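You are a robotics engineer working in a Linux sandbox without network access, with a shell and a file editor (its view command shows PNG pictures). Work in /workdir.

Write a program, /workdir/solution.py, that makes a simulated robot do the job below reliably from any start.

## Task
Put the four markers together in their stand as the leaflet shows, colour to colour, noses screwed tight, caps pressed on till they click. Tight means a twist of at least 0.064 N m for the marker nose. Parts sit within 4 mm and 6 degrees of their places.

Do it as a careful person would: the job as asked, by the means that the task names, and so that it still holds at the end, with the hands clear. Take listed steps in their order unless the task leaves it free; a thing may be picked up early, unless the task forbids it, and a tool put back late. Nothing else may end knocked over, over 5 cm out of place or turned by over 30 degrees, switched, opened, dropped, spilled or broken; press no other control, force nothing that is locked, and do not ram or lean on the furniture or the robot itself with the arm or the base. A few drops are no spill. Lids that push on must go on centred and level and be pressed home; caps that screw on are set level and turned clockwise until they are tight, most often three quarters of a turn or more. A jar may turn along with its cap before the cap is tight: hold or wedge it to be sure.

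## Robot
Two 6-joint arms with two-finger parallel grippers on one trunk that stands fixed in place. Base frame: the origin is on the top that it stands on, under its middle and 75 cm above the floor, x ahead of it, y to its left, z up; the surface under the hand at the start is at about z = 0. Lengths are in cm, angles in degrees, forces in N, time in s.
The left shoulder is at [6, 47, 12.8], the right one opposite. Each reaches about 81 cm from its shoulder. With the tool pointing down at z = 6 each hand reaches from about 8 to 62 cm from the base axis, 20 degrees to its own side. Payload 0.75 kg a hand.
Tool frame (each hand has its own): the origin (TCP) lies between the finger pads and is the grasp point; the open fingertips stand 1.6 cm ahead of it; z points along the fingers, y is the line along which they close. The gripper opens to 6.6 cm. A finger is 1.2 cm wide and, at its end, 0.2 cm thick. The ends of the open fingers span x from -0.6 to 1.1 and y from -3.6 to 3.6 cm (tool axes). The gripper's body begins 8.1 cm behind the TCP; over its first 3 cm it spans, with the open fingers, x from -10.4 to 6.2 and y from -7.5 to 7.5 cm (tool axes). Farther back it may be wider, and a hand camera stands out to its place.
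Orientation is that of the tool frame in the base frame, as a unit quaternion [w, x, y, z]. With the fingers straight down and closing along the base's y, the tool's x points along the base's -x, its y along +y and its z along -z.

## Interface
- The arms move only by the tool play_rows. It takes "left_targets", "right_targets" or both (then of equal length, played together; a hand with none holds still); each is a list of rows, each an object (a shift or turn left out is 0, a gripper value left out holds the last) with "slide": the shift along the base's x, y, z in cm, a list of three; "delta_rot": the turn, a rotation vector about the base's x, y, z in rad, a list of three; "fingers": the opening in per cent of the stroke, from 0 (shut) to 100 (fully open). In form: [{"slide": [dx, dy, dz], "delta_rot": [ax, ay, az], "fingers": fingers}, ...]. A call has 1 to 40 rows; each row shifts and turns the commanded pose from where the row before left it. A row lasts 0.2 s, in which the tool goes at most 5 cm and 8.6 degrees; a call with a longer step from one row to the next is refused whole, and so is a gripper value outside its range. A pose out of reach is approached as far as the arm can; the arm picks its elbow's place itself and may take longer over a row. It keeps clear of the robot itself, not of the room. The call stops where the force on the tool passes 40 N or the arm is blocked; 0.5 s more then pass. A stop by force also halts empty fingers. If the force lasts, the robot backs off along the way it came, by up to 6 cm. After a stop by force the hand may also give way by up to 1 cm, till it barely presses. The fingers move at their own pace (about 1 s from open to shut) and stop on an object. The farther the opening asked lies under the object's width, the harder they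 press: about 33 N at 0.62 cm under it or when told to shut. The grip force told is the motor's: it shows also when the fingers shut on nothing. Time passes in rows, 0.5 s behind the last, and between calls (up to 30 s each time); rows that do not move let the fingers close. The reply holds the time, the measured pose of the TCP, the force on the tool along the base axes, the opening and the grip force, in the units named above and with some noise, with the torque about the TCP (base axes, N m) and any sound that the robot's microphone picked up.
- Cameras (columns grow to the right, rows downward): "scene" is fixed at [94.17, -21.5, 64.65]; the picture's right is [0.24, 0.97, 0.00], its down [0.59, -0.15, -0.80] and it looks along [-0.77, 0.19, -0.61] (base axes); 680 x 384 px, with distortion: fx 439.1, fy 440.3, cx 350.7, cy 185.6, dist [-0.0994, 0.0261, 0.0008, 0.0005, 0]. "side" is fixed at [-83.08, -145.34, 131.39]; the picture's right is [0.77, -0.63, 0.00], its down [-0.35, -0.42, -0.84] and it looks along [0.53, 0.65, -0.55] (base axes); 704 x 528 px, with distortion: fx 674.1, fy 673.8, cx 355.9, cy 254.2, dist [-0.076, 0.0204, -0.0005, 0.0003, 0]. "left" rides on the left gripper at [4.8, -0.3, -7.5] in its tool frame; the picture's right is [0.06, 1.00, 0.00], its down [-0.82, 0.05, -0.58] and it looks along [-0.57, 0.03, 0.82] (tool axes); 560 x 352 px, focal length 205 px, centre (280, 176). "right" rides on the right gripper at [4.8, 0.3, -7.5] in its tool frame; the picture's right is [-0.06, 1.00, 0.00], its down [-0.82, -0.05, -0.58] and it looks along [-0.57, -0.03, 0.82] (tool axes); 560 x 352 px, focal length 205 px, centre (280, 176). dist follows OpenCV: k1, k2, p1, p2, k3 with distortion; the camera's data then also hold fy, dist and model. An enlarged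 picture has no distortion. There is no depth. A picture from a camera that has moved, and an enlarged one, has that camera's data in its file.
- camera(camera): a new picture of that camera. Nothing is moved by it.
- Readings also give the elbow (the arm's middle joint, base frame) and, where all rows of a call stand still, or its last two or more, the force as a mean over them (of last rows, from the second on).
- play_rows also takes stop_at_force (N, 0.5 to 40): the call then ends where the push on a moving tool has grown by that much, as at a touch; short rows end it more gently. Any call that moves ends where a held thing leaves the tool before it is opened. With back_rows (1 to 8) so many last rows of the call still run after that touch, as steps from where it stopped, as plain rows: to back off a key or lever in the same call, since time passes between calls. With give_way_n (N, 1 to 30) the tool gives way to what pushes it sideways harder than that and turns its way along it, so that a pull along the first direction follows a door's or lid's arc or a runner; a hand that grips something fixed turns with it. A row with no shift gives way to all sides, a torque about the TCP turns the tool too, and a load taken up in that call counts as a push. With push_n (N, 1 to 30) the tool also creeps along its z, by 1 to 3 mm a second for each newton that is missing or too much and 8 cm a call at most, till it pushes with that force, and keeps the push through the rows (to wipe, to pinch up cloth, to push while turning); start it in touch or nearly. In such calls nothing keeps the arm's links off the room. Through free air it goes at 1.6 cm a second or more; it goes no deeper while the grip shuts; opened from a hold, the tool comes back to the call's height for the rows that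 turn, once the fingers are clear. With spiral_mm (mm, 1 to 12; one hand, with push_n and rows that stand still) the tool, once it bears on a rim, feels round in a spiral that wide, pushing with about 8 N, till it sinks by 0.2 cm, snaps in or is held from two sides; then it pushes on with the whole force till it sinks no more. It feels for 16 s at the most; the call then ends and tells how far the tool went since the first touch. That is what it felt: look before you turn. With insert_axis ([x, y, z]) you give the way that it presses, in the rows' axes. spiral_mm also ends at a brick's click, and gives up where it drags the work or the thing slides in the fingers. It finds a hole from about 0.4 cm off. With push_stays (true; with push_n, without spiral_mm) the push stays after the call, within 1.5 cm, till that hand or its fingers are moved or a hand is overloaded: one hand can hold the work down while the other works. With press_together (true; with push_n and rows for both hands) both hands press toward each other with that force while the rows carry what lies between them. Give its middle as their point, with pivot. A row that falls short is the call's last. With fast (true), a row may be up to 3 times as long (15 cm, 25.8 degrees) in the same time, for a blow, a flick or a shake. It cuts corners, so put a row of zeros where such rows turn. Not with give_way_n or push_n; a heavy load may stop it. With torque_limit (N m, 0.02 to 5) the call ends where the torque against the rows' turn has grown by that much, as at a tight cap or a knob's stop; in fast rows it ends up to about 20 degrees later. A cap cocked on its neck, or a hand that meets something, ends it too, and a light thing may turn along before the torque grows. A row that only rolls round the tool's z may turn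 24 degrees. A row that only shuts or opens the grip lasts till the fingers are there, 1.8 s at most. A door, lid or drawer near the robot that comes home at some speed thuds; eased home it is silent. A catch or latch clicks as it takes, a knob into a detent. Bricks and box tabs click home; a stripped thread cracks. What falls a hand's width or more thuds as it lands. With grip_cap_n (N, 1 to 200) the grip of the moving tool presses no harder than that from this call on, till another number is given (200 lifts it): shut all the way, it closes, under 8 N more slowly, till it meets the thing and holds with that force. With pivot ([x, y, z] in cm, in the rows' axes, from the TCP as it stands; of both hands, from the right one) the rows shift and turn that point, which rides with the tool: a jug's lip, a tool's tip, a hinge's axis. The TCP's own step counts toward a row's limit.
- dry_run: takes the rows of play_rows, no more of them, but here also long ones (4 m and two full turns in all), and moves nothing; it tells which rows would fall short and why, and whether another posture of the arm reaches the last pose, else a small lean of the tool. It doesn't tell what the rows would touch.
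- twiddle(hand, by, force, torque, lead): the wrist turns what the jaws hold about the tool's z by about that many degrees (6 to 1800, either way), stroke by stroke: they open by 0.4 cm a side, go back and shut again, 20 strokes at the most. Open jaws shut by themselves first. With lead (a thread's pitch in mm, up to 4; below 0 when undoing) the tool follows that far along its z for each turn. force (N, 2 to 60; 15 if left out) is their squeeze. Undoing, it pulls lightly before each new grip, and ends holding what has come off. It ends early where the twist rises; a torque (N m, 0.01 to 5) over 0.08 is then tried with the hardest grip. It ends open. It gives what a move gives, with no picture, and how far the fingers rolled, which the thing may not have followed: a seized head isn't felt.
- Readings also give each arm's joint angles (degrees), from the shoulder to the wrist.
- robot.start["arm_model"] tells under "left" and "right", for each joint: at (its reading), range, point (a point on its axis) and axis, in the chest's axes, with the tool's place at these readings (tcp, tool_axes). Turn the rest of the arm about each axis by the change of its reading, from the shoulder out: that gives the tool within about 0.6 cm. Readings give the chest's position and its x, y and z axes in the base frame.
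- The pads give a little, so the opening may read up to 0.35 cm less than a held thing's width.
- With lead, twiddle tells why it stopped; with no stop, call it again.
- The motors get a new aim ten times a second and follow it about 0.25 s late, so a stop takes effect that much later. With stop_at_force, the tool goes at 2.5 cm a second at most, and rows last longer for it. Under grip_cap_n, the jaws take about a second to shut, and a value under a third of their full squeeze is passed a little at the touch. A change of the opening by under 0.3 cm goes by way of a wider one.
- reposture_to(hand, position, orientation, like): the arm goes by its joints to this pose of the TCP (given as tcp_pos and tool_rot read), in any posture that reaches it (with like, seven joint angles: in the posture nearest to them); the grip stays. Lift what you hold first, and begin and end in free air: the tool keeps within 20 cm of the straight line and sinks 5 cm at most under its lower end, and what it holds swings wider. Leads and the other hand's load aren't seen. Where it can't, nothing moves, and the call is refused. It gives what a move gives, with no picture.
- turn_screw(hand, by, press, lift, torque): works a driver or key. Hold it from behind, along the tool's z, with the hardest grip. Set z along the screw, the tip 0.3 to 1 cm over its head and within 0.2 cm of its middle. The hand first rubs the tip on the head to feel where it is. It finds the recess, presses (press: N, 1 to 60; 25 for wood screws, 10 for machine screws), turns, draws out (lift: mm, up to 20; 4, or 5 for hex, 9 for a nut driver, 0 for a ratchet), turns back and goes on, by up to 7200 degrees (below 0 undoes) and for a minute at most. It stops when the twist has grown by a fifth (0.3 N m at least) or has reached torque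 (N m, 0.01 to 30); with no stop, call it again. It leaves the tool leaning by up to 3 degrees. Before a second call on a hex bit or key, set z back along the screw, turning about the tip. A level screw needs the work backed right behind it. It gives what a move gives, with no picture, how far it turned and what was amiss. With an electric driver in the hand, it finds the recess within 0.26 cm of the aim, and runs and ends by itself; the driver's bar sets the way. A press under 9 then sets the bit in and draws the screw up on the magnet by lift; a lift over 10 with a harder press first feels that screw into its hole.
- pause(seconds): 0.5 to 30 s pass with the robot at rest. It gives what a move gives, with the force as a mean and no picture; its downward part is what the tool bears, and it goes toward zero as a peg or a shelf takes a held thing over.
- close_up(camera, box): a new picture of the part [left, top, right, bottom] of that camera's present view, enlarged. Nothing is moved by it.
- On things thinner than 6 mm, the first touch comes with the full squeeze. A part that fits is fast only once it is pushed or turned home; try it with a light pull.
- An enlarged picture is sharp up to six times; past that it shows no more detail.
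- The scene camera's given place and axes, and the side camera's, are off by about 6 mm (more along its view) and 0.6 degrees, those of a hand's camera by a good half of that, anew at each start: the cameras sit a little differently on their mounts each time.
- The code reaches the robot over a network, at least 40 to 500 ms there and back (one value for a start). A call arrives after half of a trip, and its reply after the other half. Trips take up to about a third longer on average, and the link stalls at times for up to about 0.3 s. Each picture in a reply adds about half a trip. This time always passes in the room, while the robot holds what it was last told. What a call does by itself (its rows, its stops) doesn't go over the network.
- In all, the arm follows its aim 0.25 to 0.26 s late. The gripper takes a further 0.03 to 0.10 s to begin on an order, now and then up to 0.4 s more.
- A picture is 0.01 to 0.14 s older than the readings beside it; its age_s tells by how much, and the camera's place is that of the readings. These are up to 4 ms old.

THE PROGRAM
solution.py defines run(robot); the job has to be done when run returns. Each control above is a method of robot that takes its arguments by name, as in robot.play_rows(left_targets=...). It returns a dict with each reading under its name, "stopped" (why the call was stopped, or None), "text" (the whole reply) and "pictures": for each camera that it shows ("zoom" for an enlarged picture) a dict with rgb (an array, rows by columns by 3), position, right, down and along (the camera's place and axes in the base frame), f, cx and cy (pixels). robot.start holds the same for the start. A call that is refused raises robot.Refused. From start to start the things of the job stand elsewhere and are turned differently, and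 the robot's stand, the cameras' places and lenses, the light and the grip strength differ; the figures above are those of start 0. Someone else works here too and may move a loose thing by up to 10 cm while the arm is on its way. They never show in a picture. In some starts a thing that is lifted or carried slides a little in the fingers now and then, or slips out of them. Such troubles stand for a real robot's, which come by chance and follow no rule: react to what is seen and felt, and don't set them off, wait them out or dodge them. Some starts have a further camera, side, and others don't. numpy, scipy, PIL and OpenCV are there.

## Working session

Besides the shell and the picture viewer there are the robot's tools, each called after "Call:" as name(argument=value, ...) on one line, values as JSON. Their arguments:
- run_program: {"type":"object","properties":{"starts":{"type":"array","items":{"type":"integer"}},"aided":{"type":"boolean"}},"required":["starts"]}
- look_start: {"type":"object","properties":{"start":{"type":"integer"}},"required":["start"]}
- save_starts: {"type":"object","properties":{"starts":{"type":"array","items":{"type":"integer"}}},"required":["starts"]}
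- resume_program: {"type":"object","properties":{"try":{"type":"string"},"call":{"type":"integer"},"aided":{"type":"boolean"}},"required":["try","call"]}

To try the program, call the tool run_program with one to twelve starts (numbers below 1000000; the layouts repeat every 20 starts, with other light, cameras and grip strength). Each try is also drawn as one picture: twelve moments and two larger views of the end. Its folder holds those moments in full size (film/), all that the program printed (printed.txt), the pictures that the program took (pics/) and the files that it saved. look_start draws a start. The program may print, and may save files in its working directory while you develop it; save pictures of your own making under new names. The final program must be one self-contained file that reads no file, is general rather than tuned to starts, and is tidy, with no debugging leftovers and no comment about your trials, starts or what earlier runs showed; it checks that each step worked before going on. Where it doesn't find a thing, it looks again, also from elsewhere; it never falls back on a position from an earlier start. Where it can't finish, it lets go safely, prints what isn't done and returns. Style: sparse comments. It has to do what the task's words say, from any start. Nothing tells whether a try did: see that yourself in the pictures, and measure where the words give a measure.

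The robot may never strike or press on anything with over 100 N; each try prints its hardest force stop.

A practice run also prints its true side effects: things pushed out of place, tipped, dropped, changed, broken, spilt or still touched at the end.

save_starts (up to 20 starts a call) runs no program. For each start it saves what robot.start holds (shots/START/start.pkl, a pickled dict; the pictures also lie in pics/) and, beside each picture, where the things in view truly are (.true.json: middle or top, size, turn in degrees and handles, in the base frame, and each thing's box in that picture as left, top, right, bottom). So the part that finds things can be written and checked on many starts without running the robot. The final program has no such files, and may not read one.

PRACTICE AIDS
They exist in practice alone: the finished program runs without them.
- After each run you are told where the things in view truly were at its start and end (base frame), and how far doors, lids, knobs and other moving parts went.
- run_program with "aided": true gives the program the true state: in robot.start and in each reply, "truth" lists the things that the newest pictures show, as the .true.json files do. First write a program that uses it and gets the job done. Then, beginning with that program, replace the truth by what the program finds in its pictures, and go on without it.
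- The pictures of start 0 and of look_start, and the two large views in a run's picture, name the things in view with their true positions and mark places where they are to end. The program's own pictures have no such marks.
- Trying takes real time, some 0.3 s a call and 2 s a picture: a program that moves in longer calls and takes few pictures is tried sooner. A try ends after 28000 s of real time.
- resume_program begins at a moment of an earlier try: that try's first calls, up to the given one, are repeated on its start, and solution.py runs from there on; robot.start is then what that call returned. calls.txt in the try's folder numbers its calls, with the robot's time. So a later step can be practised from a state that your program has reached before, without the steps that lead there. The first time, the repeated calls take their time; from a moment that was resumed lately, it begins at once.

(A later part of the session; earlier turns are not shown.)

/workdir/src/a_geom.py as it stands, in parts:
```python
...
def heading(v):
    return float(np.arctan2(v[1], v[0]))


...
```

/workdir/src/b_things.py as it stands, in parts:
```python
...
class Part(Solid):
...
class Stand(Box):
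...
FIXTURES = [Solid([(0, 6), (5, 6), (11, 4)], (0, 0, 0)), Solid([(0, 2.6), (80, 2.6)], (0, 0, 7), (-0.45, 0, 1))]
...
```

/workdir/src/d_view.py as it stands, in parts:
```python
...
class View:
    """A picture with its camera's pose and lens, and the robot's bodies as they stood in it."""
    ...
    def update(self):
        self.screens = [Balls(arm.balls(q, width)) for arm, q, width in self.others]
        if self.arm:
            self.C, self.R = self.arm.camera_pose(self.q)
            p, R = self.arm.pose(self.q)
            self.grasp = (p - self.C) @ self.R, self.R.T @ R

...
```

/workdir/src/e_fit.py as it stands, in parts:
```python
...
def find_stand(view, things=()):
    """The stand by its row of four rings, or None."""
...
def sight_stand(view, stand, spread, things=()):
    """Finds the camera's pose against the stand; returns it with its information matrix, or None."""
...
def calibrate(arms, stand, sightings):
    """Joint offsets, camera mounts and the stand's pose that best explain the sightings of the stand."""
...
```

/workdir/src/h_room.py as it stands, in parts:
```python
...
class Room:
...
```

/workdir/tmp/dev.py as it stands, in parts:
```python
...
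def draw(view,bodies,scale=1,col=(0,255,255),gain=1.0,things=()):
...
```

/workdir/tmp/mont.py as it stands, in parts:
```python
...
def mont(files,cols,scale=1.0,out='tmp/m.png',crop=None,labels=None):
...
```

```bash
cd /workdir && cat src/e_fit.py src/h_room.py exp/log.py exp/s1.py
```

```text
# ---------------------------------------------------------------- fitting outlines to pictures

def stiffness(shift, turn, frame=np.eye(3), lever=np.zeros(3)):
    """Information matrix of a pose from its spreads (cm, degrees) along the axes of frame, at lever from its origin."""
    W = np.zeros((6, 6))
    W[:3, :3] = frame @ np.diag(np.broadcast_to(shift, 3) ** -2.0) @ frame.T
    W[3:, 3:] = frame @ np.diag((np.broadcast_to(turn, 3) * DEG) ** -2.0) @ frame.T
    M = np.eye(6)
    M[:3, 3:] = np.cross(np.eye(3), lever).T
    return M.T @ W @ M


def find_edges(view, uv, normal, step, reach):
    """Offsets along the normals to the likeliest edges, their strengths and the sign of their step in brightness."""
    s = np.arange(-reach - 1.5, reach + 1.6, 0.5)
    side = normal[:, ::-1] * [1, -1]
    line = uv[:, None] + s[None, :, None] * normal[:, None]
    v = sum(view.sample(line + k * side[:, None]) for k in (-1, 0, 1)) / 3
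    d = v[:, 2:] - v[:, :-2]
    grey = d.mean(-1)
    g = np.sqrt(grey ** 2 + 3 * ((d - grey[..., None]) ** 2).mean(-1))
    dark = v.min(-1)
    wrong = step[:, None] * (dark[:, 2:] - dark[:, :-2]) < 0
    s = s[1:-1]
    peak = np.zeros(g.shape, bool)
    peak[:, 1:-1] = (g[:, 1:-1] >= g[:, :-2]) & (g[:, 1:-1] >= g[:, 2:])
    score = np.sqrt(g) * np.exp(-0.5 * (s / (0.8 * reach)) ** 2) * peak * ~wrong
    i, j = np.arange(len(uv)), np.clip(score.argmax(1), 1, len(s) - 2)
    a, b, c = g[i, j - 1], g[i, j], g[i, j + 1]
    offset = s[j] + np.clip(0.25 * (a - c) / np.minimum(a - 2 * b + c, -1e-6), -0.25, 0.25)
    return offset, np.where(score[i, j] > 0, b, 0), np.sign(grey[i, j])


def refine(views, bodies, reaches, others=()):
    """Fits cameras and bodies, each given as (thing, stiffness or None to hold it), to the edges in the views.

    Returns the share of each body's outline that was matched, its count of points and the information matrix."""
    things = [(b, W, "o") for b, W in bodies] + [(v, W, "C") for v, W in views]
    n = 6 * len(things) + len(views)
    prior = np.eye(n) * 1e12
    for k, (_, W, _) in enumerate(things):
        if W is not None:
            prior[6 * k:6 * k + 6, 6 * k:6 * k + 6] = W
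    prior[-len(views):, -len(views):] = np.eye(len(views)) / 0.2 ** 2
    moved = np.zeros(n)
    screens = [b for b, _ in bodies] + list(others)
    for reach in reaches:
        A, y, strength, owner = [np.zeros((0, n))], [np.zeros(0)], [np.zeros(0)], [np.zeros(0, int)]
        for j, (view, _) in enumerate(views):
            for k, (body, _) in enumerate(bodies):
                outline = body.outline(view.C)
                keep = view.sees(outline[0], [s for s in screens if s is not body])
                if not keep.any():
                    continue
                P, T, N, step = (a[keep] for a in outline)
                uv = view.project(P)
                D = np.stack([view.project(P + 1e-3 * e) - uv for e in np.eye(3)], -1) / 1e-3
                normal = unit(np.einsum("nij,nj->ni", D, T))[:, ::-1] * [1, -1]
                normal *= np.where(np.einsum("ni,nij,nj->n", normal, D, N) < 0, -1, 1)[:, None]
                offset, g, sign = find_edges(view, uv, normal, step, reach)
                G = np.einsum("ni,nij->nj", normal, D)
                J = np.zeros((len(P), n))
                c = 6 * (len(bodies) + j)
                J[:, 6 * k:6 * k + 6] = np.hstack([G, np.cross(P - body.o, G)])
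                J[:, c:c + 6] = -np.hstack([G, np.cross(P - view.C, G)])
                J[:, j - len(views)] = sign
                A.append(J)
                y.append(offset - sign * moved[j - len(views)])
                strength.append(g)
                owner.append(np.full(len(P), k))
        A, y, strength, owner = np.vstack(A), np.concatenate(y), np.concatenate(strength), np.concatenate(owner)
        trust = np.clip(strength / 6 - 0.2, 0, 1) / (0.25 * reach) ** 2
        x = np.zeros(n)
        for scale in (0.6, 0.4, 0.25, 0.2, 0.2):
            w = trust / (1 + ((y - A @ x) / (scale * reach)) ** 2) ** 2
            H = A.T @ (A * w[:, None])
            x = np.linalg.solve(H + prior, A.T @ (w * y) - prior @ moved)
        moved += x
        for k, (thing, W, name) in enumerate(things):
            if W is not None:
                setattr(thing, name, getattr(thing, name) + x[6 * k:6 * k + 3])
                thing.R = rot(x[6 * k + 3:6 * k + 6]) @ thing.R
    good = (np.abs(y - A @ x) < 0.4 * reaches[-1]) & (strength > 2.5)
    counts = [int((owner == k).sum()) for k in range(len(bodies))]
    return [float(good[owner == k].sum() / max(c, 1)) for k, c in enumerate(counts)], counts, H


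def table_grid(step, z=0.0, low=(0, -54), high=(72, 50)):
    x, y = np.meshgrid(np.arange(low[0], high[0], step), np.arange(low[1], high[1], step))
    return np.stack([x, y, np.full(x.shape, z)], -1)


def shifted(image, by):
    return cv2.warpAffine(image, np.float32([[1, 0, -by[0]], [0, 1, -by[1]]]), image.shape[::-1])


def find_stand(view, things=()):
    """The stand by its row of four rings, or None."""
    step = 0.25
    grid = table_grid(step, Stand.TOP, high=(62, 40))
    seen = view.sees(grid.reshape(-1, 3), things).reshape(grid.shape[:2]).astype(np.float32)
    light = np.log(view.sample(view.project(grid), view.img.min(-1)) + 10)
    ring = np.zeros_like(light)
    for d in circle(16) / step:
        rise = np.clip(shifted(light, 2.65 * d) - shifted(light, 1.8 * d), -0.25, 0.25) / 0.25
        ring += rise * shifted(seen, 2.65 * d) * shifted(seen, 1.8 * d) / 16
    best = 0.5, None, None
    for yaw in np.arange(0, np.pi, 1.5 * DEG):
        four = np.array([shifted(ring, (i - 1.5) * Stand.PITCH * level(yaw) / step) for i in range(4)])
        row = 0.7 * four.min(0) + 0.3 * four.mean(0)
        if row.max() > best[0]:
            best = row.max(), grid.reshape(-1, 3)[row.argmax()], yaw
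    if best[1] is None:
        return None
    stands = [Stand(best[1] - Stand.ASIDE * level(yaw + np.pi / 2), yaw) for yaw in (best[2], best[2] + np.pi)]
    scale = view.f[0] / norm(view.C - best[1])
    shares = [refine([(view, None)], [(s, stiffness([0.15, 0.15, 1e-3], [1e-3, 1e-3, 1]))],
                     [max(2, 0.3 * scale)] * 3, things)[0][0] for s in stands]
    return stands[int(np.argmax(shares))]


def sight_stand(view, stand, spread, things=()):
    """Finds the camera's pose against the stand; returns it with its information matrix, or None."""
    view = copy.copy(view)
    grid = np.arange(-spread, spread + 0.1, 1.0)
    turns = np.array(list(itertools.product(grid, grid, grid[::2] / 2))) * DEG
    P = np.array([stand.rings(1.8, 16), stand.rings(2.65, 16)]).reshape(2, -1, 3) - view.C
    uv = view.project(view.C + np.array([P @ rot(turn) for turn in turns]))
    ring, top = np.swapaxes(view.sample(uv, view.img.min(-1)), 0, 1)
    seen = view.inside(uv).all(1) & ((ring > 0.3 * np.percentile(ring, 75)) | (ring < top))
    contrast = (np.clip((top - ring) / (ring + top + 20), -0.2, 0.2) * seen).sum(1)
    view.R = rot(turns[np.argmax(contrast - 3 * np.linalg.norm(turns, axis=1))]) @ view.R
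    share, count, H = refine([(view, stiffness(1.5, 4))], [(stand, None)], (6, 5, 4, 3, 2, 2, 2), things)
    if share[0] < 0.6 or share[0] * count[0] < 100:
        return None
    H = H[6:, 6:]
    H = H[:6, :6] - np.outer(H[:6, 6], H[:6, 6]) / (H[6, 6] + 25)
    cover = np.linalg.inv(H + stiffness(3, 8)) + np.diag([0.015] * 3 + [0.04 * DEG] * 3) ** 2
    return view, (view.C - stand.o) @ stand.R, stand.R.T @ view.R, np.linalg.inv(np.linalg.cholesky(cover))


def calibrate(arms, stand, sightings):
    """Joint offsets, camera mounts and the stand's pose that best explain the sightings of the stand."""
    spread = np.r_[np.array([2, 2, 2, 4, 3, 2]) * DEG, [0.3] * 3, [0.35 * DEG] * 3, np.array([0.01, 0.4, 0.4, 0.4, 0.6, 0.01]) * DEG]
    spread = np.r_[spread, spread, 3, 3, 5 * DEG]
    centre = np.r_[np.zeros(36), stand.o[:2], heading(stand.R[:, 0])]
    x = np.r_[arms["left"].cal, arms["right"].cal, centre[36:]]

    def misses(x, sighting):
        view, C, R, root = sighting
        k = 18 * SIDES.index(view.camera)
        at, axes = view.arm.camera_pose(view.q, x[k:k + 18])
        turn = rot_z(x[38])
        return root @ np.r_[turn @ C + [x[36], x[37], stand.TOP] - at, rotvec(turn @ R @ axes.T)]

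    for scale in (1e3, 30, 10, 4, 4):
        H, b = np.diag(spread ** -2.0), (centre - x) / spread ** 2
        for sighting in sightings:
            r = misses(x, sighting)
            J = np.zeros((6, 39))
            k = 18 * SIDES.index(sighting[0].camera)
            for i in list(range(k, k + 18)) + [36, 37, 38]:
                J[:, i] = (misses(x + 1e-5 * np.eye(39)[i], sighting) - r) / 1e-5
            w = 1 / (1 + (norm(r) / scale) ** 2)
            H, b = H + w * J.T @ J, b - w * J.T @ r
        x = x + np.linalg.solve(H, b)
    arms["left"].cal, arms["right"].cal = x[:18], x[18:36]
    stand.o, stand.R = np.array([x[36], x[37], stand.TOP]), rot_z(x[38])
    return [norm(misses(x, sighting)) for sighting in sightings]


# ---------------------------------------------------------------- moving about the room

def easel_at(foot, yaw, width):
    """The leaflet's easel, from the middle of its lower edge."""
    R = rot_z(yaw) @ rot_y(EASEL_SLOPE)
    return Box(np.r_[foot[:2], 0] + R @ [1.5, 0, EASEL_HEIGHT / 2], R, [1.5, width / 2, EASEL_HEIGHT / 2])


EASEL_SLOPE, EASEL_HEIGHT = 15 * DEG, 32


class Room:
    def __init__(self, robot):
        self.robot = robot
        self.arms = {side: Arm(robot, side) for side in SIDES}
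        self.random = np.random.default_rng(0)
        self.stand = None
        self.parts = {}
        self.easel = easel_at([46, 0], 0, 90)
        self.furniture = [Box([30, 0, 0], np.eye(3), [20, 45, 12])]

    def partner(self, arm):
        return self.arms[SIDES[arm.side == "left"]]

    def things(self, skip=()):
        every = FIXTURES + self.furniture + [self.easel, self.stand] + list(self.parts.values())
        return [thing for thing in every if thing is not None and thing not in skip]

    def clearance(self, arm, path, opening, things, load=None):
        """For each of the joint readings: the least distance from the arm to the table and the things."""
        balls = np.array([arm.balls(q, opening, load) for q in path])
        room = balls[..., 2]
        for thing in things:
            room = np.minimum(room, thing.distance(balls[..., :3]) - (3 if isinstance(thing, Balls) else 0))
        return (room - balls[..., 3]).min(1)

    def route(self, arm, goal, opening, margin=2.5):
        """Joint readings to pass on the way to the goal, or None."""
        things = self.things() + [self.partner(arm).body()]
        start = arm.q
        ends = self.clearance(arm, [start, goal], opening, things, arm.load)
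        if ends[1] < 0:
            return None
        places = [arm.pose(q)[0] for q in (start, goal)]

        def free(a, b):
            path = np.linspace(a, b, int(np.abs((b - a) * [70, 70, 55, 25, 25, 12]).sum() / 3.5) + 2)
            at = np.array([arm.chain.forward(q + arm.cal[:6])[0] for q in path])
            need = [end + 0.2 * np.linalg.norm(at - place, axis=1) - 0.15 for end, place in zip(ends, places)]
            return np.all(self.clearance(arm, path, opening, things, arm.load) > np.minimum(np.min(need, 0), margin))

        def raised(q, by):
            p, R = arm.pose(q)
            up = arm.solve(p + UP * by, R)
            return up if up is not None and np.abs(up - q).max() < 1 else q - np.array([0, by / arm.reach(p), 0, 0, 0, 0])

        def detours():
            for a, b in sorted(itertools.product((0, 5, 10, 17), repeat=2), key=sum):
                yield [raised(start, a)] * (a > 0) + [raised(goal, b)] * (b > 0)
            for _ in range(60):
                where = arm.chain.base + level(arm.radial(places[0]) + self.random.uniform(-0.7, 0.7)) * self.random.uniform(22, 40)
                high = arm.solve([*where[:2], self.random.uniform(26, 34)], attitude(arm.radial(where), self.random.uniform(0, 0.8)))
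                if high is not None:
                    high[5] = self.random.choice([start[5], goal[5], high[5]])
                    a, b = self.random.choice([0, 5, 10], 2)
                    yield [raised(start, a)] * int(a > 0) + [high] + [raised(goal, b)] * int(b > 0)

        for via in detours():
            path = [start] + via + [goal]
            if all(free(a, b) for a, b in zip(path, path[1:])):
                return path[1:]
        return None

    def go(self, arm, goal, opening=None, ask_way=True):
        """Takes the arm to the joint readings, first sending the other arm home if that is in the way."""
        width = max(arm.width, opening or 0)
        path = self.route(arm, goal, width)
        if path is None and ask_way:
            self.park(self.partner(arm), ask_way=False)
            path = self.route(arm, goal, width)
        if path is None:
            raise Trouble("no free way for the %s arm" % arm.side)
        if not arm.follow([q for via in path for q in (via, via)], fingers=opening):
            raise Trouble("the %s arm was stopped: %s" % (arm.side, arm.stopped))

    def park(self, arm, ask_way=True):
        s = arm.chain.sign
        self.go(arm, arm.solve([25, -46 * s, 27], attitude(20 * DEG * s, 10 * DEG)), None if arm.load else 6.6, ask_way)

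    def look(self, camera, at=None, span=None):
        """A picture; with at, one enlarged to show about span cm around that point."""
        arm, start = self.arms.get(camera), self.robot.start["pictures"][camera]
        if at is not None:
            C, R = arm.camera_pose(arm.q) if arm else (np.array(start["position"]), camera_axes(start))
            seen = (at - C) @ R
            size = np.array(start["rgb"].shape[1::-1])
            half = size / 2 * np.clip(start["f"] * span / max(seen[2], 1) / size[1], 1 / 6, 1)
            if half[0] < 0.45 * size[0]:
                middle = np.clip(seen[:2] / max(seen[2], 1) * start["f"] + [start["cx"], start["cy"]], half, size - half)
                reply = self.robot.close_up(camera=camera, box=[int(v) for v in np.r_[middle - half, middle + half]])
                return View(reply["pictures"]["zoom"], self.arms, camera)
        return View(self.robot.camera(camera=camera)["pictures"][camera], self.arms, camera)
import pickle, time
np.set_printoptions(precision=2, suppress=True, linewidth=190)
class Spy:
    """Dev only: records pictures with the arms' state."""
    def __init__(s, robot): s.r=robot; s.start=robot.start; s.Refused=robot.Refused; s.log=[]; s.job=None; s.clock=0; s.truth=robot.start.get('truth')
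    def play_rows(s, **k):
        r=s.r.play_rows(**k); s.clock=r['clock']; return r
    def __getattr__(s, n): return getattr(s.r, n)
    def keep(s, r, cam, name):
        j=s.job; s.truth=r.get('truth')
        p=dict(r['pictures'][name]); p['rgb']=cv2.imencode('.png',p['rgb'])[1]
        st=j.stand
        s.log.append(dict(cam=cam,pic=p,clock=s.clock,truth=s.truth,tag=getattr(j,'tag',''),
            arms={k:dict(q=a.q.copy(),width=a.width,cal=a.cal.copy(),load=a.load and (a.load.kind,a.load.colour,a.load.o.copy(),a.load.axis.copy())) for k,a in j.arms.items()},
            stand=st and (st.o.copy(),st.R.copy()),parts={k:(v.o.copy(),v.axis.copy()) for k,v in j.parts.items()},
            boxes=[(b.middle,b.R,b.half) for b in [j.easel]+j.furniture]))
        return r
    def camera(s, camera): return s.keep(s.r.camera(camera=camera), camera, camera)
    def close_up(s, camera, box): return s.keep(s.r.close_up(camera=camera, box=box), camera, 'zoom')
    def save(s): pickle.dump((s.start,s.log),open('log.pkl','wb'))
def run(robot):
    spy=Spy(robot);j=spy.job=Room(spy)
    try:
        for a in j.arms.values(): j.park(a)
        v=j.look('scene',np.array([33,-4,0.]),85)
        w=j.look('scene')
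        j.stand=st=find_stand(v,FIXTURES) or find_stand(w,FIXTURES)
        print('stand',st and st.o)
        V=[]
        for a in j.arms.values():
            s=a.chain.sign;rad=a.radial(st.o)
            P=[((x,-y*s,z),yaw*s*DEG,lean*DEG) for x,y,z,yaw,lean in ((30,40,25,75,15),(40,24,26,10,15),(28,27,26,-5,10),(17,22,27,10,10))]
            for dy,r,z in((-60,-7,19),(0,-10,17),(60,-7,19)):
                p=st.o+level(rad)*min(r,46-a.reach(st.o))-level(rad+dy*s*DEG)*2;p[2]=z
                P.append((p,rad+dy*s*DEG,0))
            for p,yaw,lean in P:
                q=a.solve(p,attitude(yaw,lean))
                try: j.go(a,q);V.append(j.look(a.side))
                except Exception as e: print('skip',a.side,p,q is None,e)
            j.park(a)
        for spread in(8,1):
            S=[sight_stand(v,st,spread) for v in V];S=[x for x in S if x]
            r=calibrate(j.arms,st,S)
            for v in V:v.update()
        print('cal',len(S),np.round(r,1),st.o,time.process_time())
    finally: spy.save()
```

```bash
cd /workdir && cat exp/common.py exp/lib2.py exp/e7.py tmp/dev.py tmp/fake.py tmp/mont.py; ls runs; ls runs/017_start100 runs/017_start100/pics | head -60
```

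```text
import pickle
np.set_printoptions(precision=2,suppress=True,linewidth=190)
class X:
    def __init__(s,robot):
        s.robot=robot;s.A={k:Arm(robot,k) for k in SIDES};s.L,s.R=s.A['left'],s.A['right'];s.log=[]
        for a in s.A.values(): find_mount(a)
        s.truth=robot.start.get('truth')
    def go(s,a,p,yaw,lean=0,**kw):
        q=a.solve(np.array(p,float),attitude(yaw*DEG,lean*DEG),None)
        assert q is not None,(a.side,p,yaw,lean)
        if not a.follow([q],**kw): print('STOP',a.stopped)
    def pic(s,a,tag,at=None,zoom=1):
        if zoom==1: r=s.robot.camera(camera=a.side);p=r['pictures'][a.side]
        else:
            C,R=a.camera_pose(a.q);Y=(np.array(at)-C)@R;u=Y[:2]/Y[2]*205.3+[280,176]
            h=np.array([280,176])/zoom;u=np.clip(u,h,np.array([560,352])-h)
            r=s.robot.close_up(camera=a.side,box=[int(v) for v in np.r_[u-h,u+h]]);p=r['pictures']['zoom']
        v=View(p,a);s.truth=r.get('truth');s.log.append(dict(tag=tag,pic=p,side=a.side,cal=a.cal.copy(),reply={k:b.reply for k,b in s.A.items()},cals={k:b.cal.copy() for k,b in s.A.items()},truth=s.truth))
        return v
    def near(s,name,xy):
        T=[t for t in s.truth if t['name']==name];t=min(T,key=lambda t:norm(np.array(t['centre'][:2])-xy[:2]))
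        return {k:t[k] for k in('centre','yaw','tilt')}
    def calib(s):
        t=[t for t in s.truth if t['name']=='marker stand'][0];s.st=st=Stand(t['centre'],t['yaw']*DEG);V=[]
        s.go(s.L,[22,34,28],-40);s.go(s.R,[22,-34,28],40)
        for a in (s.L,s.R):
            rad=a.radial(st.o)
            for dy,r,z in((-70,-7,19),(0,-9,17),(70,-7,19),(20,-14,26)):
                p=st.o+level(rad)*min(r,44-a.reach(st.o))-level(rad+dy*DEG)*2;p[2]=z
                s.go(a,p,rad/DEG+dy,0,rest=1);V.append(s.pic(a,'cal'))
            s.go(a,[22,-34*a.chain.sign,28],40*a.chain.sign)
        for spread in(8,1):
            S=[sight_stand(v,st,spread) for v in V];S=[x for x in S if x]
            r=calibrate(s.A,st,S)
            for v in V:v.update()
        print('cal',np.round(r,1),st.o,t['centre'])
        s.shift=st.o-[*t['centre'][:2],3.7]
    def tell(s,a,tag):
        r=a.reply;extra=[l for l in r['text'].split('\n') if not l.startswith(('left_','right_','chest','clock','left joints','right joints'))]
        print(tag,a.pose()[0],'F',a.force,'w',a.width,r[a.side+'_gripper_force'],'T',r[a.side+'_ft_torque'],extra)
    def save(s): pickle.dump((s.robot.start,s.log,getattr(s,'st',None) and (s.st.o,s.st.R)),open('log.pkl','wb'))
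def run(robot):
    x=X(robot)
    try: go(x)
    finally: x.save()
import copy
def hold(a,part):
    p,R=a.pose();a.load=part;a.rel=((part.o-p)@R,R.T@part.R)
def carry(a):
    p,R=a.pose();a.load.o=p+R@a.rel[0];a.load.R=R@a.rel[1]
def pick(x,a,part,h,R,op):
    p=part.at(h);top=part.length-h+3.5
    a.follow([a.solve(p+UP*(top+6),R)],fingers=op)
    a.settle(p+UP*top,R,.3)
    v=x.pic(a,'pick '+part.kind,part.at(part.length*.7),2.5)
    part.sunk=[(-1,2.2)] if part.length>7 else []
    o=part.o.copy();r=refine([(v,None)],[(part,stiffness([.3,.3,.02],.3))],(10,7,5,3,2,2))[:2];part.sunk=[]
    print('pick',part.kind,part.o-o,r)
    p=part.at(h);a.settle(p+UP*(top-1.5),R,.08);a.slide(p+UP*.1,R,pace=1)
    w=a.grip(0);hold(a,part);x.tell(a,'grip')
    a.slide(a.pose()[0]+UP*(12 if part.length>7 else 16),pace=2);carry(a)
def goal(a,foot,axis,yaw):
    R=attitude(yaw*DEG,a.lean*DEG);R=turn_to(R@a.rel[1][:,2],axis)@R
    return foot-R@a.rel[0],R
def align(x,a,b,foot,target,yaw,gap=1.4):
    part=a.load
    p,R=goal(a,foot+UP*(gap+3),UP,yaw);a.follow([a.solve(p+UP*max(0,13-foot[2]-gap-3),R)]);a.slide(p,R)
    for k in range(1):
        p,R=goal(a,foot+UP*gap,UP,yaw);a.settle(p,R,.15,tip=a.rel[0]);carry(a);p,R=a.pose()
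        v=x.pic(a,'own '+part.kind,part.at(1.5),1.8);w=x.pic(b,'obs '+part.kind,foot+UP*(1 if target is None else -1),3)
        x.log[-1]['bodies']=x.log[-2]['bodies']=[(q.kind,q.o.copy(),q.R.copy()) for q in (part,target) if q]
        oth=[q for q in (part,target) if q]
        C0,R0=v.C.copy(),v.R.copy()
        for u in (v,w): refine([(u,stiffness(.3,.5))],[(x.st,None)],(14,10,7,5,3,2),oth)
        D=v.R@R0.T;part.o=v.C+D@(part.o-C0);part.R=D@part.R;v.tool=(v.C+D@(p-C0),D@R)
        h=(v.tool[0]-part.o)@part.axis
        part.sunk=[(h-1.7,part.length-.05)] if part.length>7 else []
        B=[(part,stiffness([.2,.07,.2],[.7,2,2],R,part.axis*h)),(x.st,None)]
        if target: B.append((target,stiffness(.05,1)))
        r=refine([(v,stiffness(.1,.3)),(w,stiffness(.1,.3))],B,(12,9,7,5,4,3,3))[:2];part.sunk=[]
        D=v.R@R0.T;pt,Rt=v.C+D@(p-C0),D@R
        a.rel=((part.o-pt)@Rt,Rt.T@part.R)
        t=foot if target is None else target.at(foot[2]-target.o[2])
        print('  align',np.round(r[0],2),'rel',a.rel[0],a.rel[1][:,2]/DEG,'toolerr',pt-p,rotvec(D)/DEG,'miss',part.o-t,part.axis/DEG,target and target.axis/DEG)
        x.log[-1]['fit']=x.log[-2]['fit']=([(q.kind,q.o.copy(),q.R.copy()) for q in oth],(v.C,v.R),(w.C,w.R))
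        miss=part.o-t;carry(a);foot=a.load.o-miss
        if norm(miss[:2])<.05: break
    return foot
def down(x,a,foot,yaw,depths):
    for d in depths:
        p,R=goal(a,foot-UP*d,UP,yaw);a.slide(p,R,pace=.5,free=False);carry(a);x.tell(a,'in %.1f %s'%(d,a.load.o-foot))
        if a.force[2]>11: break
def out(x,a,op=4):
    a.grip(op);a.resync();a.slide(a.pose()[0]+UP*6);a.load=None
def allof(x,xy):
    print([(t['name'],t['centre'],t['yaw'],t['tilt']) for t in x.truth if norm(np.array(t['centre'][:2])-xy[:2])<2 or 'stand' in t['name']])

def probe(x,a,f,depth=.6,tol=.05):
    txt=''
    def miss():
        nonlocal txt
        carry(a);e=f-a.load.o;r=level(a.radial(f));txt+=' (%.1f %.1f|%.1f F%.0f)'%(-10*e@r,-10*e@np.cross(UP,r),-10*e[2],a.force[2]);return e
    e=miss()
    for k in range(8):
        for j in range(5):
            h=-e[2]
            if h<.42: break
            a.nudge(.8*e,[min(.35,h-.2)]);e=miss()
        if norm(e[:2])<tol+.005*k:
            n=int((h+depth)/.12)
            ok=a.nudge(e*0,[.12]*n,stop_at_force=4);e=miss();txt+=' !' if ok else ' STOP'
            if e[2]>.25: print('probe',txt);return True
        h=-e[2];txt+=' up'
        a.nudge(.8*e,[-(1.7-h)/2]*2+[.35,.35]);e=miss()
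    print('probe failed',txt)
def state(x,h):
    x.truth=x.robot.camera(camera='right')['truth']
    b,n=x.near('marker barrel',h),x.near('marker nose',h)
    return 'barrel %s y%d t%d nose %s y%d t%d rel %d'%(b['centre'],b['yaw'],b['tilt'],n['centre'],n['yaw'],n['tilt'],(b['yaw']-n['yaw'])%360)
def go(x):
    V={439:0,412:1,365:2,487:3}[int(x.robot.start['pictures']['scene']['f'])]
    x.calib();L,R,st=x.L,x.R,x.st;L.lean=R.lean=0
    hole=st.socket(1);print('hole',hole);S=x.shift;yaw=-30
    if V==0:
        x.go(R,[30,-22,24],90,55)
        for yw,op in ((0,6.6),(-90,6.6),(-90,3),(-90,0),(90,3)):
            x.go(L,[30,14,20],yw,0,fingers=op,rest=5);x.pic(R,'geom',L.pose()[0]+UP*9,2)
        x.go(L,[30,14,20],0,0,fingers=3,rest=5);x.pic(R,'geom',L.pose()[0]+UP*3,5)
        x.go(L,[30,14,20],-90,0,fingers=3,rest=5);x.pic(R,'geom',L.pose()[0]+UP*3,5)
    x.go(R,hole+[-13,-15,12],47,30)
    b=Part('barrel','red',np.array([25.3,29,.8])+S);pick(x,L,b,7,attitude(0),3.6)
    f=align(x,L,R,hole,None,yaw)
    if not probe(x,L,f): return
    down(x,L,f,yaw,[2.7])
    out(x,L)
    b.o,b.R=hole-UP*2.95,np.eye(3);b.sunk=[(-1,3.1)]
    L.slide(L.pose()[0]+UP*6)
    c=Part('cartridge','red',np.array([42.7,22,.8])+S);pick(x,L,c,9.3,attitude(0),3)
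    f=align(x,L,R,b.at(9.5),b,yaw)
    if not probe(x,L,f): return
    down(x,L,f,yaw,[3,7.2]);out(x,L,3)
    L.slide(L.pose()[0]+UP*6)
    n=Part('nose','red',np.array([19.5,8.6,0])+S);pick(x,L,n,2.2,attitude(-90*DEG),4.5)
    f=align(x,L,R,b.at(9.5),b,yaw,2.5)
    probe(x,L,f+UP*1.4,1.9)
    if L.width<2: return
    print(state(x,hole));carry(L);ax=L.load.o.copy();ax[:2]=(f[:2]+ax[:2])/2
    L.grip(3.5);L.resync();stops=0
    lean=25 if V==2 else 0;rad=L.radial(hole)/DEG;half=60 if lean else 150
    plan=[(8,.1)]*(10 if lean else 4)+{0:[(20,.12),(20,.12),(30,.2),(30,.3),(30,.45)],1:[(20,.12),(20,.12),(20,-.05),(20,-.07),(20,-.1),(20,.12),(20,.12)],2:[(20,.12)]*3,3:[(16,.09),(16,.09)]}[V]
    for k,(push,lim) in enumerate(plan):
        p=ax+UP*(1.7-min(k/(10 if lean else 4),1)*.6);sg=np.sign(lim);hh=half if push<10 else 45
        hs=(rad+sg*np.linspace(hh,-hh,int(hh/3.75)+1))*DEG
        q=L.solve(p,attitude(hs[0],lean*DEG),L.q);L.follow([q],swing=8);L.settle(p,attitude(hs[0],lean*DEG),.1);L.grip(0)
        o=dict(push_n=push)
        if lean: o['insert_axis']=[0,0,-1]
        try:
            L.play([{}]*3,**o)
        except x.robot.Refused as e:
            print('REFUSED',e);del o['insert_axis'];L.play([{}]*3,**o)
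        x.tell(L,'pushed');j=L.q[5]
        if lean:
            L.resync();L.follow([L.solve(p,attitude(h,lean*DEG),L.q) for h in hs[1:]],swing=8,free=False,torque_limit=abs(lim),**o)
        else:
            z=L.pose()[1][:,2];st_=15 if push<10 else 6;L.play([{'delta_rot':list(z*st_*sg*DEG)}]*int(2*hh/st_),torque_limit=abs(lim),**o)
        x.tell(L,'push %d lim %.2f turned %d'%(push,lim,(L.q[5]-j)/DEG));print('   ',state(x,hole))
        L.grip(3.5);L.resync()
    x.pic(R,'end',hole+UP*9,4)
    L.slide(L.pose()[0]+UP*8)
    x.go(L,hole+[-13,17,13],-52,30)
    n.o=ax-UP*.6;n.R=np.eye(3);n.sunk=[]
    cp=Part('cap','red',np.array([41.3,-35.6,0])+S);x.go(R,[30,-30,22],0);R.lean=lean;pick(x,R,cp,2.6,attitude(0,lean*DEG),4.5)
    R.slide(R.pose()[0]+UP*2)
    def al(foot):
        a,b_=R,L;p,Q=goal(R,foot+UP*5,UP,50);R.follow([R.solve(p,Q)]);return align(x,R,L,foot,n,50,.8)
    f=al(n.at(6))
    carry(R);e=f-R.load.o;R.nudge(e,[.4]*4);carry(R);e=f-R.load.o
    R.nudge(e,[.15]*24,stop_at_force=5);carry(R);x.tell(R,'cap down %s'%(R.load.o-f));x.pic(L,'cap',hole+UP*9,4)
    if V==3:
        R.grip(4);R.resync();R.slide(R.pose()[0]+UP*5);R.grip(0);x.pic(L,'cap',hole+UP*9,4)
        R.nudge(e*0,[.2]*25,stop_at_force=4);x.tell(R,'touch')
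    for push in (6,10,14,18,24,30):
        o=dict(push_n=push)
        if lean: o['insert_axis']=[0,0,-1]
        R.play([{}]*12,**o);x.tell(R,'press %d'%push)
        if 'click' in R.reply['text']: break
    x.pic(L,'cap',hole+UP*9,4);R.grip(4);R.resync();R.slide(R.pose()[0]+UP*5);x.pic(L,'cap',hole+UP*9,4);allof(x,hole)
    print({k:v for k,v in R.reply.items() if not k.startswith(('left','right','chest','truth','text'))})
import pickle,types,glob,sys,time,json,os
sys.path.insert(0,'/workdir/tmp')
from mont import mont
for f in sorted(glob.glob('/workdir/src/[a-y]_*.py')): exec(compile(open(f).read(),f,'exec'))
np.set_printoptions(precision=2,suppress=True,linewidth=190)
def draw(view,bodies,scale=1,col=(0,255,255),gain=1.0,things=()):
    im=cv2.resize(np.clip(view.img[...,::-1]*gain,0,255).astype(np.uint8),None,fx=scale,fy=scale,interpolation=cv2.INTER_CUBIC)
    for b in bodies:
        P=b.outline(view.C)[0];uv=view.project(P);ok=view.inside(uv);P,uv=P[ok],uv[ok]
        if not len(P): continue
        fm=~view.sees(P,[o for o in list(bodies)+list(things) if o is not b])
        for u,m in zip(uv,fm):
            u=tuple(int(x) for x in ((u+.5)*scale-.5).round())
            if scale>1.5: cv2.circle(im,u,1,(255,0,255) if m else col,-1)
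            else: im[u[1],u[0]]=(255,0,255) if m else col
    return im
def truths(s):
    seen={}
    for f in glob.glob(f'/workdir/shots/{s%20}/pics/*.true.json'):
        for t in json.load(open(f))['things']: seen[(t['name'],tuple(t['centre']))]=t
    return list(seen.values())
# kinematic stand-in for checking motions offline
from dev import *
class Fake:
    class Refused(Exception): pass
    def __init__(s,n):
        s.start=pickle.load(open(f'/workdir/shots/{n}/start.pkl','rb'));s.ch={k:Chain(s.start,k) for k in SIDES}
        s.q={k:np.array(s.start[k+'_joint angles'])[Chain.JOINTS]*DEG for k in SIDES};s.w={k:6.6 for k in SIDES};s.clock=0;s.hold={k:0 for k in SIDES}
    def play_rows(s,**k):
        side='left' if 'left_targets' in k else 'right';p,R=s.ch[side].forward(s.q[side])
        for r in k[side+'_targets']:
            assert norm(r.get('slide',[0]))<=5 and norm(r.get('delta_rot',[0]))<=24*DEG
            p=p+r.get('slide',0);R=rot(r.get('delta_rot',[0,0,0]))@R;s.clock+=.2
            if 'fingers' in r: s.w[side]=max(r['fingers']*.066,s.hold[side])
            q=s.ch[side].inverse(p,R);assert q is not None;s.q[side]=q
        s.clock+=.8;o=dict(stopped=None,text='',clock=s.clock)
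        for d in SIDES:
            o[d+'_joint angles']=np.insert(s.q[d],2,0)/DEG;o[d+'_tcp_pos']=s.ch[d].forward(s.q[d])[0];o[d+'_width']=s.w[d]
        return o
import sys,cv2,numpy as np
def mont(files,cols,scale=1.0,out='tmp/m.png',crop=None,labels=None):
    ims=[]
    for i,f in enumerate(files):
        im=cv2.imread(f) if isinstance(f,str) else f
        if crop: im=im[crop[1]:crop[3],crop[0]:crop[2]]
        if scale!=1: im=cv2.resize(im,None,fx=scale,fy=scale,interpolation=cv2.INTER_AREA if scale<1 else cv2.INTER_CUBIC)
        im=im.copy()
        t=labels[i] if labels else (f[-28:] if isinstance(f,str) else str(i))
        cv2.putText(im,t,(4,14),0,0.45,(0,255,255),1)
        ims.append(im)
    h=max(i.shape[0] for i in ims);w=max(i.shape[1] for i in ims)
    rows=(len(ims)+cols-1)//cols
    M=np.zeros((rows*h,cols*w,3),np.uint8)
    for i,im in enumerate(ims): M[i//cols*h:i//cols*h+im.shape[0],i%cols*w:i%cols*w+im.shape[1]]=im
    cv2.imwrite(out,M)
002_start6
003_start6
004_start0
004_start5
004_start7
005_start0
005_start7
006_start0
007_start0
008_start0
009_start0
009_start20
010_start20
011_start0
011_start20
012_start0
012_start20
013_start0
014_start0
014_start20
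016_start0
016_start20
016_start40
016_start60
017_start100
017_start101
017_start103
017_start104
017_start106
017_start108
017_start110
017_start112
017_start114
017_start117
017_start118
017_start119
runs/017_start100:
calls.txt
film
film.png
log.pkl
pics
printed.txt
solution.py

runs/017_start100/pics:
000_left.json
000_left.png
000_right.json
000_right.png
000_scene.json
000_scene.png
000_side.json
000_side.png
004_zoom.json
004_zoom.png
005_scene.json
005_scene.png
007_left.json
007_left.png
010_left.json
010_left.png
012_left.json
012_left.png
014_left.json
014_left.png
017_left.json
017_left.png
019_left.json
019_left.png
022_left.json
022_left.png
026_right.json
026_right.png
028_right.json
028_right.png
030_right.json
030_right.png
033_right.json
033_right.png
035_right.json
035_right.png
037_right.json
037_right.png
040_right.json
040_right.png
```

```bash
cd /workdir && cat tmp/truths.py; python3 - <<'E'
import pickle
s,log=pickle.load(open('runs/017_start101/log.pkl','rb'))
print(s.keys())
for t in s['truth']: print(t)
print([ (e['cam'],e['clock']) for e in log])
print({k:v for k,v in log[0]['pic'].items() if k!='rgb'})
E
```

```text
import json,glob,pickle
for s in range(20):
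    seen={}
    for f in glob.glob(f'shots/{s}/pics/*.true.json'):
        for t in json.load(open(f))['things']:
            seen[(t['name'],tuple(t['centre']))]=t
    d=pickle.load(open(f'shots/{s}/start.pkl','rb'))
    print('== start',s,d['left_tcp_pos'],d['right_tcp_pos'],'scene',d['pictures']['scene']['position'],list(d['pictures']), 'sh',d['arm_model']['left']['point'][1],d['chest position'])
    for n in sorted(set(k[0] for k in seen)):
        L=[t for k,t in sorted(seen.items()) if k[0]==n]
        print('  ',n,' '.join(f"{t['centre']}"+(f"y{t['yaw']:.0f}" if 'stand' in n or t['tilt'] or 'barrel' in n else '')+(f"T{t['tilt']}" if t['tilt'] else '') for t in L))
dict_keys(['stopped', 'text', 'clock', 'left_tcp_pos', 'left_tool_rot', 'left_force', 'left_ft_torque', 'left_width', 'left_gripper_force', 'left_joint angles', 'left_elbow', 'right_tcp_pos', 'right_tool_rot', 'right_force', 'right_ft_torque', 'right_width', 'right_gripper_force', 'right_joint angles', 'right_elbow', 'chest position', 'chest axes', 'truth', 'pictures', 'arm_model'])
{'name': 'marker stand', 'centre': [23.8, 2.1, 1.9], 'size': [27.0, 8.0, 3.7], 'yaw': -27.0, 'tilt': 0, 'foot_top_z': [0.0, 3.7]}
{'name': 'marker barrel', 'centre': [36.9, 24.0, 5.6], 'size': [2.3, 2.2, 9.5], 'yaw': -90.0, 'tilt': 0, 'foot_top_z': [0.8, 10.3]}
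{'name': 'ink cartridge', 'centre': [31.1, 17.0, 6.1], 'size': [1.4, 1.4, 10.6], 'yaw': -90.0, 'tilt': 0, 'foot_top_z': [0.8, 11.4]}
{'name': 'marker barrel', 'centre': [25.3, 24.0, 5.6], 'size': [2.3, 2.2, 9.5], 'yaw': -90.0, 'tilt': 0, 'foot_top_z': [0.8, 10.3]}
{'name': 'ink cartridge', 'centre': [42.7, 17.0, 6.1], 'size': [1.4, 1.4, 10.6], 'yaw': -90.0, 'tilt': 0, 'foot_top_z': [0.8, 11.4]}
{'name': 'marker barrel', 'centre': [42.7, 24.0, 5.6], 'size': [2.3, 2.2, 9.5], 'yaw': -90.0, 'tilt': 0, 'foot_top_z': [0.8, 10.3]}
{'name': 'ink cartridge', 'centre': [25.3, 17.0, 6.1], 'size': [1.4, 1.4, 10.6], 'yaw': -90.0, 'tilt': 0, 'foot_top_z': [0.8, 11.4]}
{'name': 'marker barrel', 'centre': [31.1, 24.0, 5.6], 'size': [2.3, 2.2, 9.5], 'yaw': -90.0, 'tilt': 0, 'foot_top_z': [0.8, 10.3]}
{'name': 'ink cartridge', 'centre': [36.9, 17.0, 6.1], 'size': [1.4, 1.4, 10.6], 'yaw': -90.0, 'tilt': 0, 'foot_top_z': [0.8, 11.4]}
{'name': 'marker nose', 'centre': [45.2, -42.6, 1.1], 'size': [2.6, 2.5, 6.0], 'yaw': 42.0, 'tilt': 108, 'foot_top_z': [-1.4, 3.5]}
{'name': 'nib cap', 'centre': [38.0, -32.8, 2.8], 'size': [2.4, 2.3, 4.0], 'yaw': 147.0, 'tilt': 0, 'foot_top_z': [0.8, 4.8]}
{'name': 'marker nose', 'centre': [23.3, -36.1, 3.0], 'size': [2.6, 2.5, 6.0], 'yaw': 81.0, 'tilt': 0, 'foot_top_z': [0.0, 6.0]}
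{'name': 'nib cap', 'centre': [36.7, -13.2, 2.0], 'size': [2.4, 2.3, 4.0], 'yaw': 171.0, 'tilt': 0, 'foot_top_z': [0.0, 4.0]}
{'name': 'marker nose', 'centre': [53.4, -27.8, 3.0], 'size': [2.6, 2.5, 6.0], 'yaw': -34.0, 'tilt': 0, 'foot_top_z': [0.0, 6.0]}
{'name': 'nib cap', 'centre': [45.2, 2.4, 2.0], 'size': [2.4, 2.3, 4.0], 'yaw': -44.0, 'tilt': 0, 'foot_top_z': [0.0, 4.0]}
{'name': 'marker nose', 'centre': [32.4, -13.7, 3.0], 'size': [2.6, 2.5, 6.0], 'yaw': -88.0, 'tilt': 0, 'foot_top_z': [0.0, 6.0]}
[('scene', 6.2), ('scene', 6.2), ('left', 11.6), ('left', 14.7), ('left', 16.8), ('left', 18.9), ('left', 21.1), ('left', 24.0), ('left', 26.9), ('right', 33.4), ('right', 36.4), ('right', 38.5), ('right', 40.4), ('right', 42.6), ('right', 45.5), ('right', 48.4)]
{'position': array([-24.84,  45.89,  62.45]), 'right': array([-0.663 , -0.7486,  0.    ]), 'down': array([-0.4111,  0.3641, -0.8357]), 'along': array([ 0.6256, -0.5541, -0.5491]), 'f': 466.7, 'cx': 350.7, 'cy': 185.6, 'fy': 468.0, 'dist': array([-0.0994,  0.0261,  0.0008,  0.0005,  0.    ]), 'model': 'radial', 'age_s': 0.041}
```

```bash
cd /workdir && cat >> tmp/dev.py <<'E'
class Stub:
    class Refused(Exception): pass
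    def __init__(s,start): s.start=start
def unpack(e):
    p=dict(e['pic']);p['rgb']=cv2.imdecode(p['rgb'],1);return p
def setarms(j,e,cal=True):
    for k,a in j.arms.items():
        d=e['arms'][k];a.q=d['q'].copy();a.width=d['width']
        if cal: a.cal=d['cal'].copy()
        a.load=d['load'] and Part(*d['load'])
def survey(n,run='017'):
    start,log=pickle.load(open(f'/workdir/runs/{run}_start{n}/log.pkl','rb'))
    j=Room(Stub(start));V=[]
    for e in log:
        setarms(j,e);V.append(View(unpack(e),j.arms,e['cam']))
    f=f'/workdir/tmp/cal_{run}_{n}.pkl'
    if os.path.exists(f):
        cl,cr,o,R=pickle.load(open(f,'rb'));j.arms['left'].cal=cl;j.arms['right'].cal=cr;j.stand=Stand(o,heading(R[:,0]))
    else:
        j.stand=st=find_stand(V[0],FIXTURES) or find_stand(V[1],FIXTURES)
        for spread in(8,1):
            S=[sight_stand(v,st,spread) for v in V[2:]];S=[x for x in S if x]
            calibrate(j.arms,st,S)
            for v in V:v.update()
        pickle.dump((j.arms['left'].cal,j.arms['right'].cal,st.o,st.R),open(f,'wb'))
    for v in V:v.update()
    j.truth=start['truth']
    return j,V
STARTS=[100,101,103,104,106,108,110,112,114,117,118,119]
E
cd tmp && python3 - <<'E'
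from dev import *
for n in STARTS: j,V=survey(n)
j,V=survey(101)
mont([draw(v,[j.stand]) for v in V[:2]],2,1.0,'m0.png')
mont([draw(v,[j.stand]) for v in V[2:]],3,1.0,'m.png')
E
```

```text
(no output)
```

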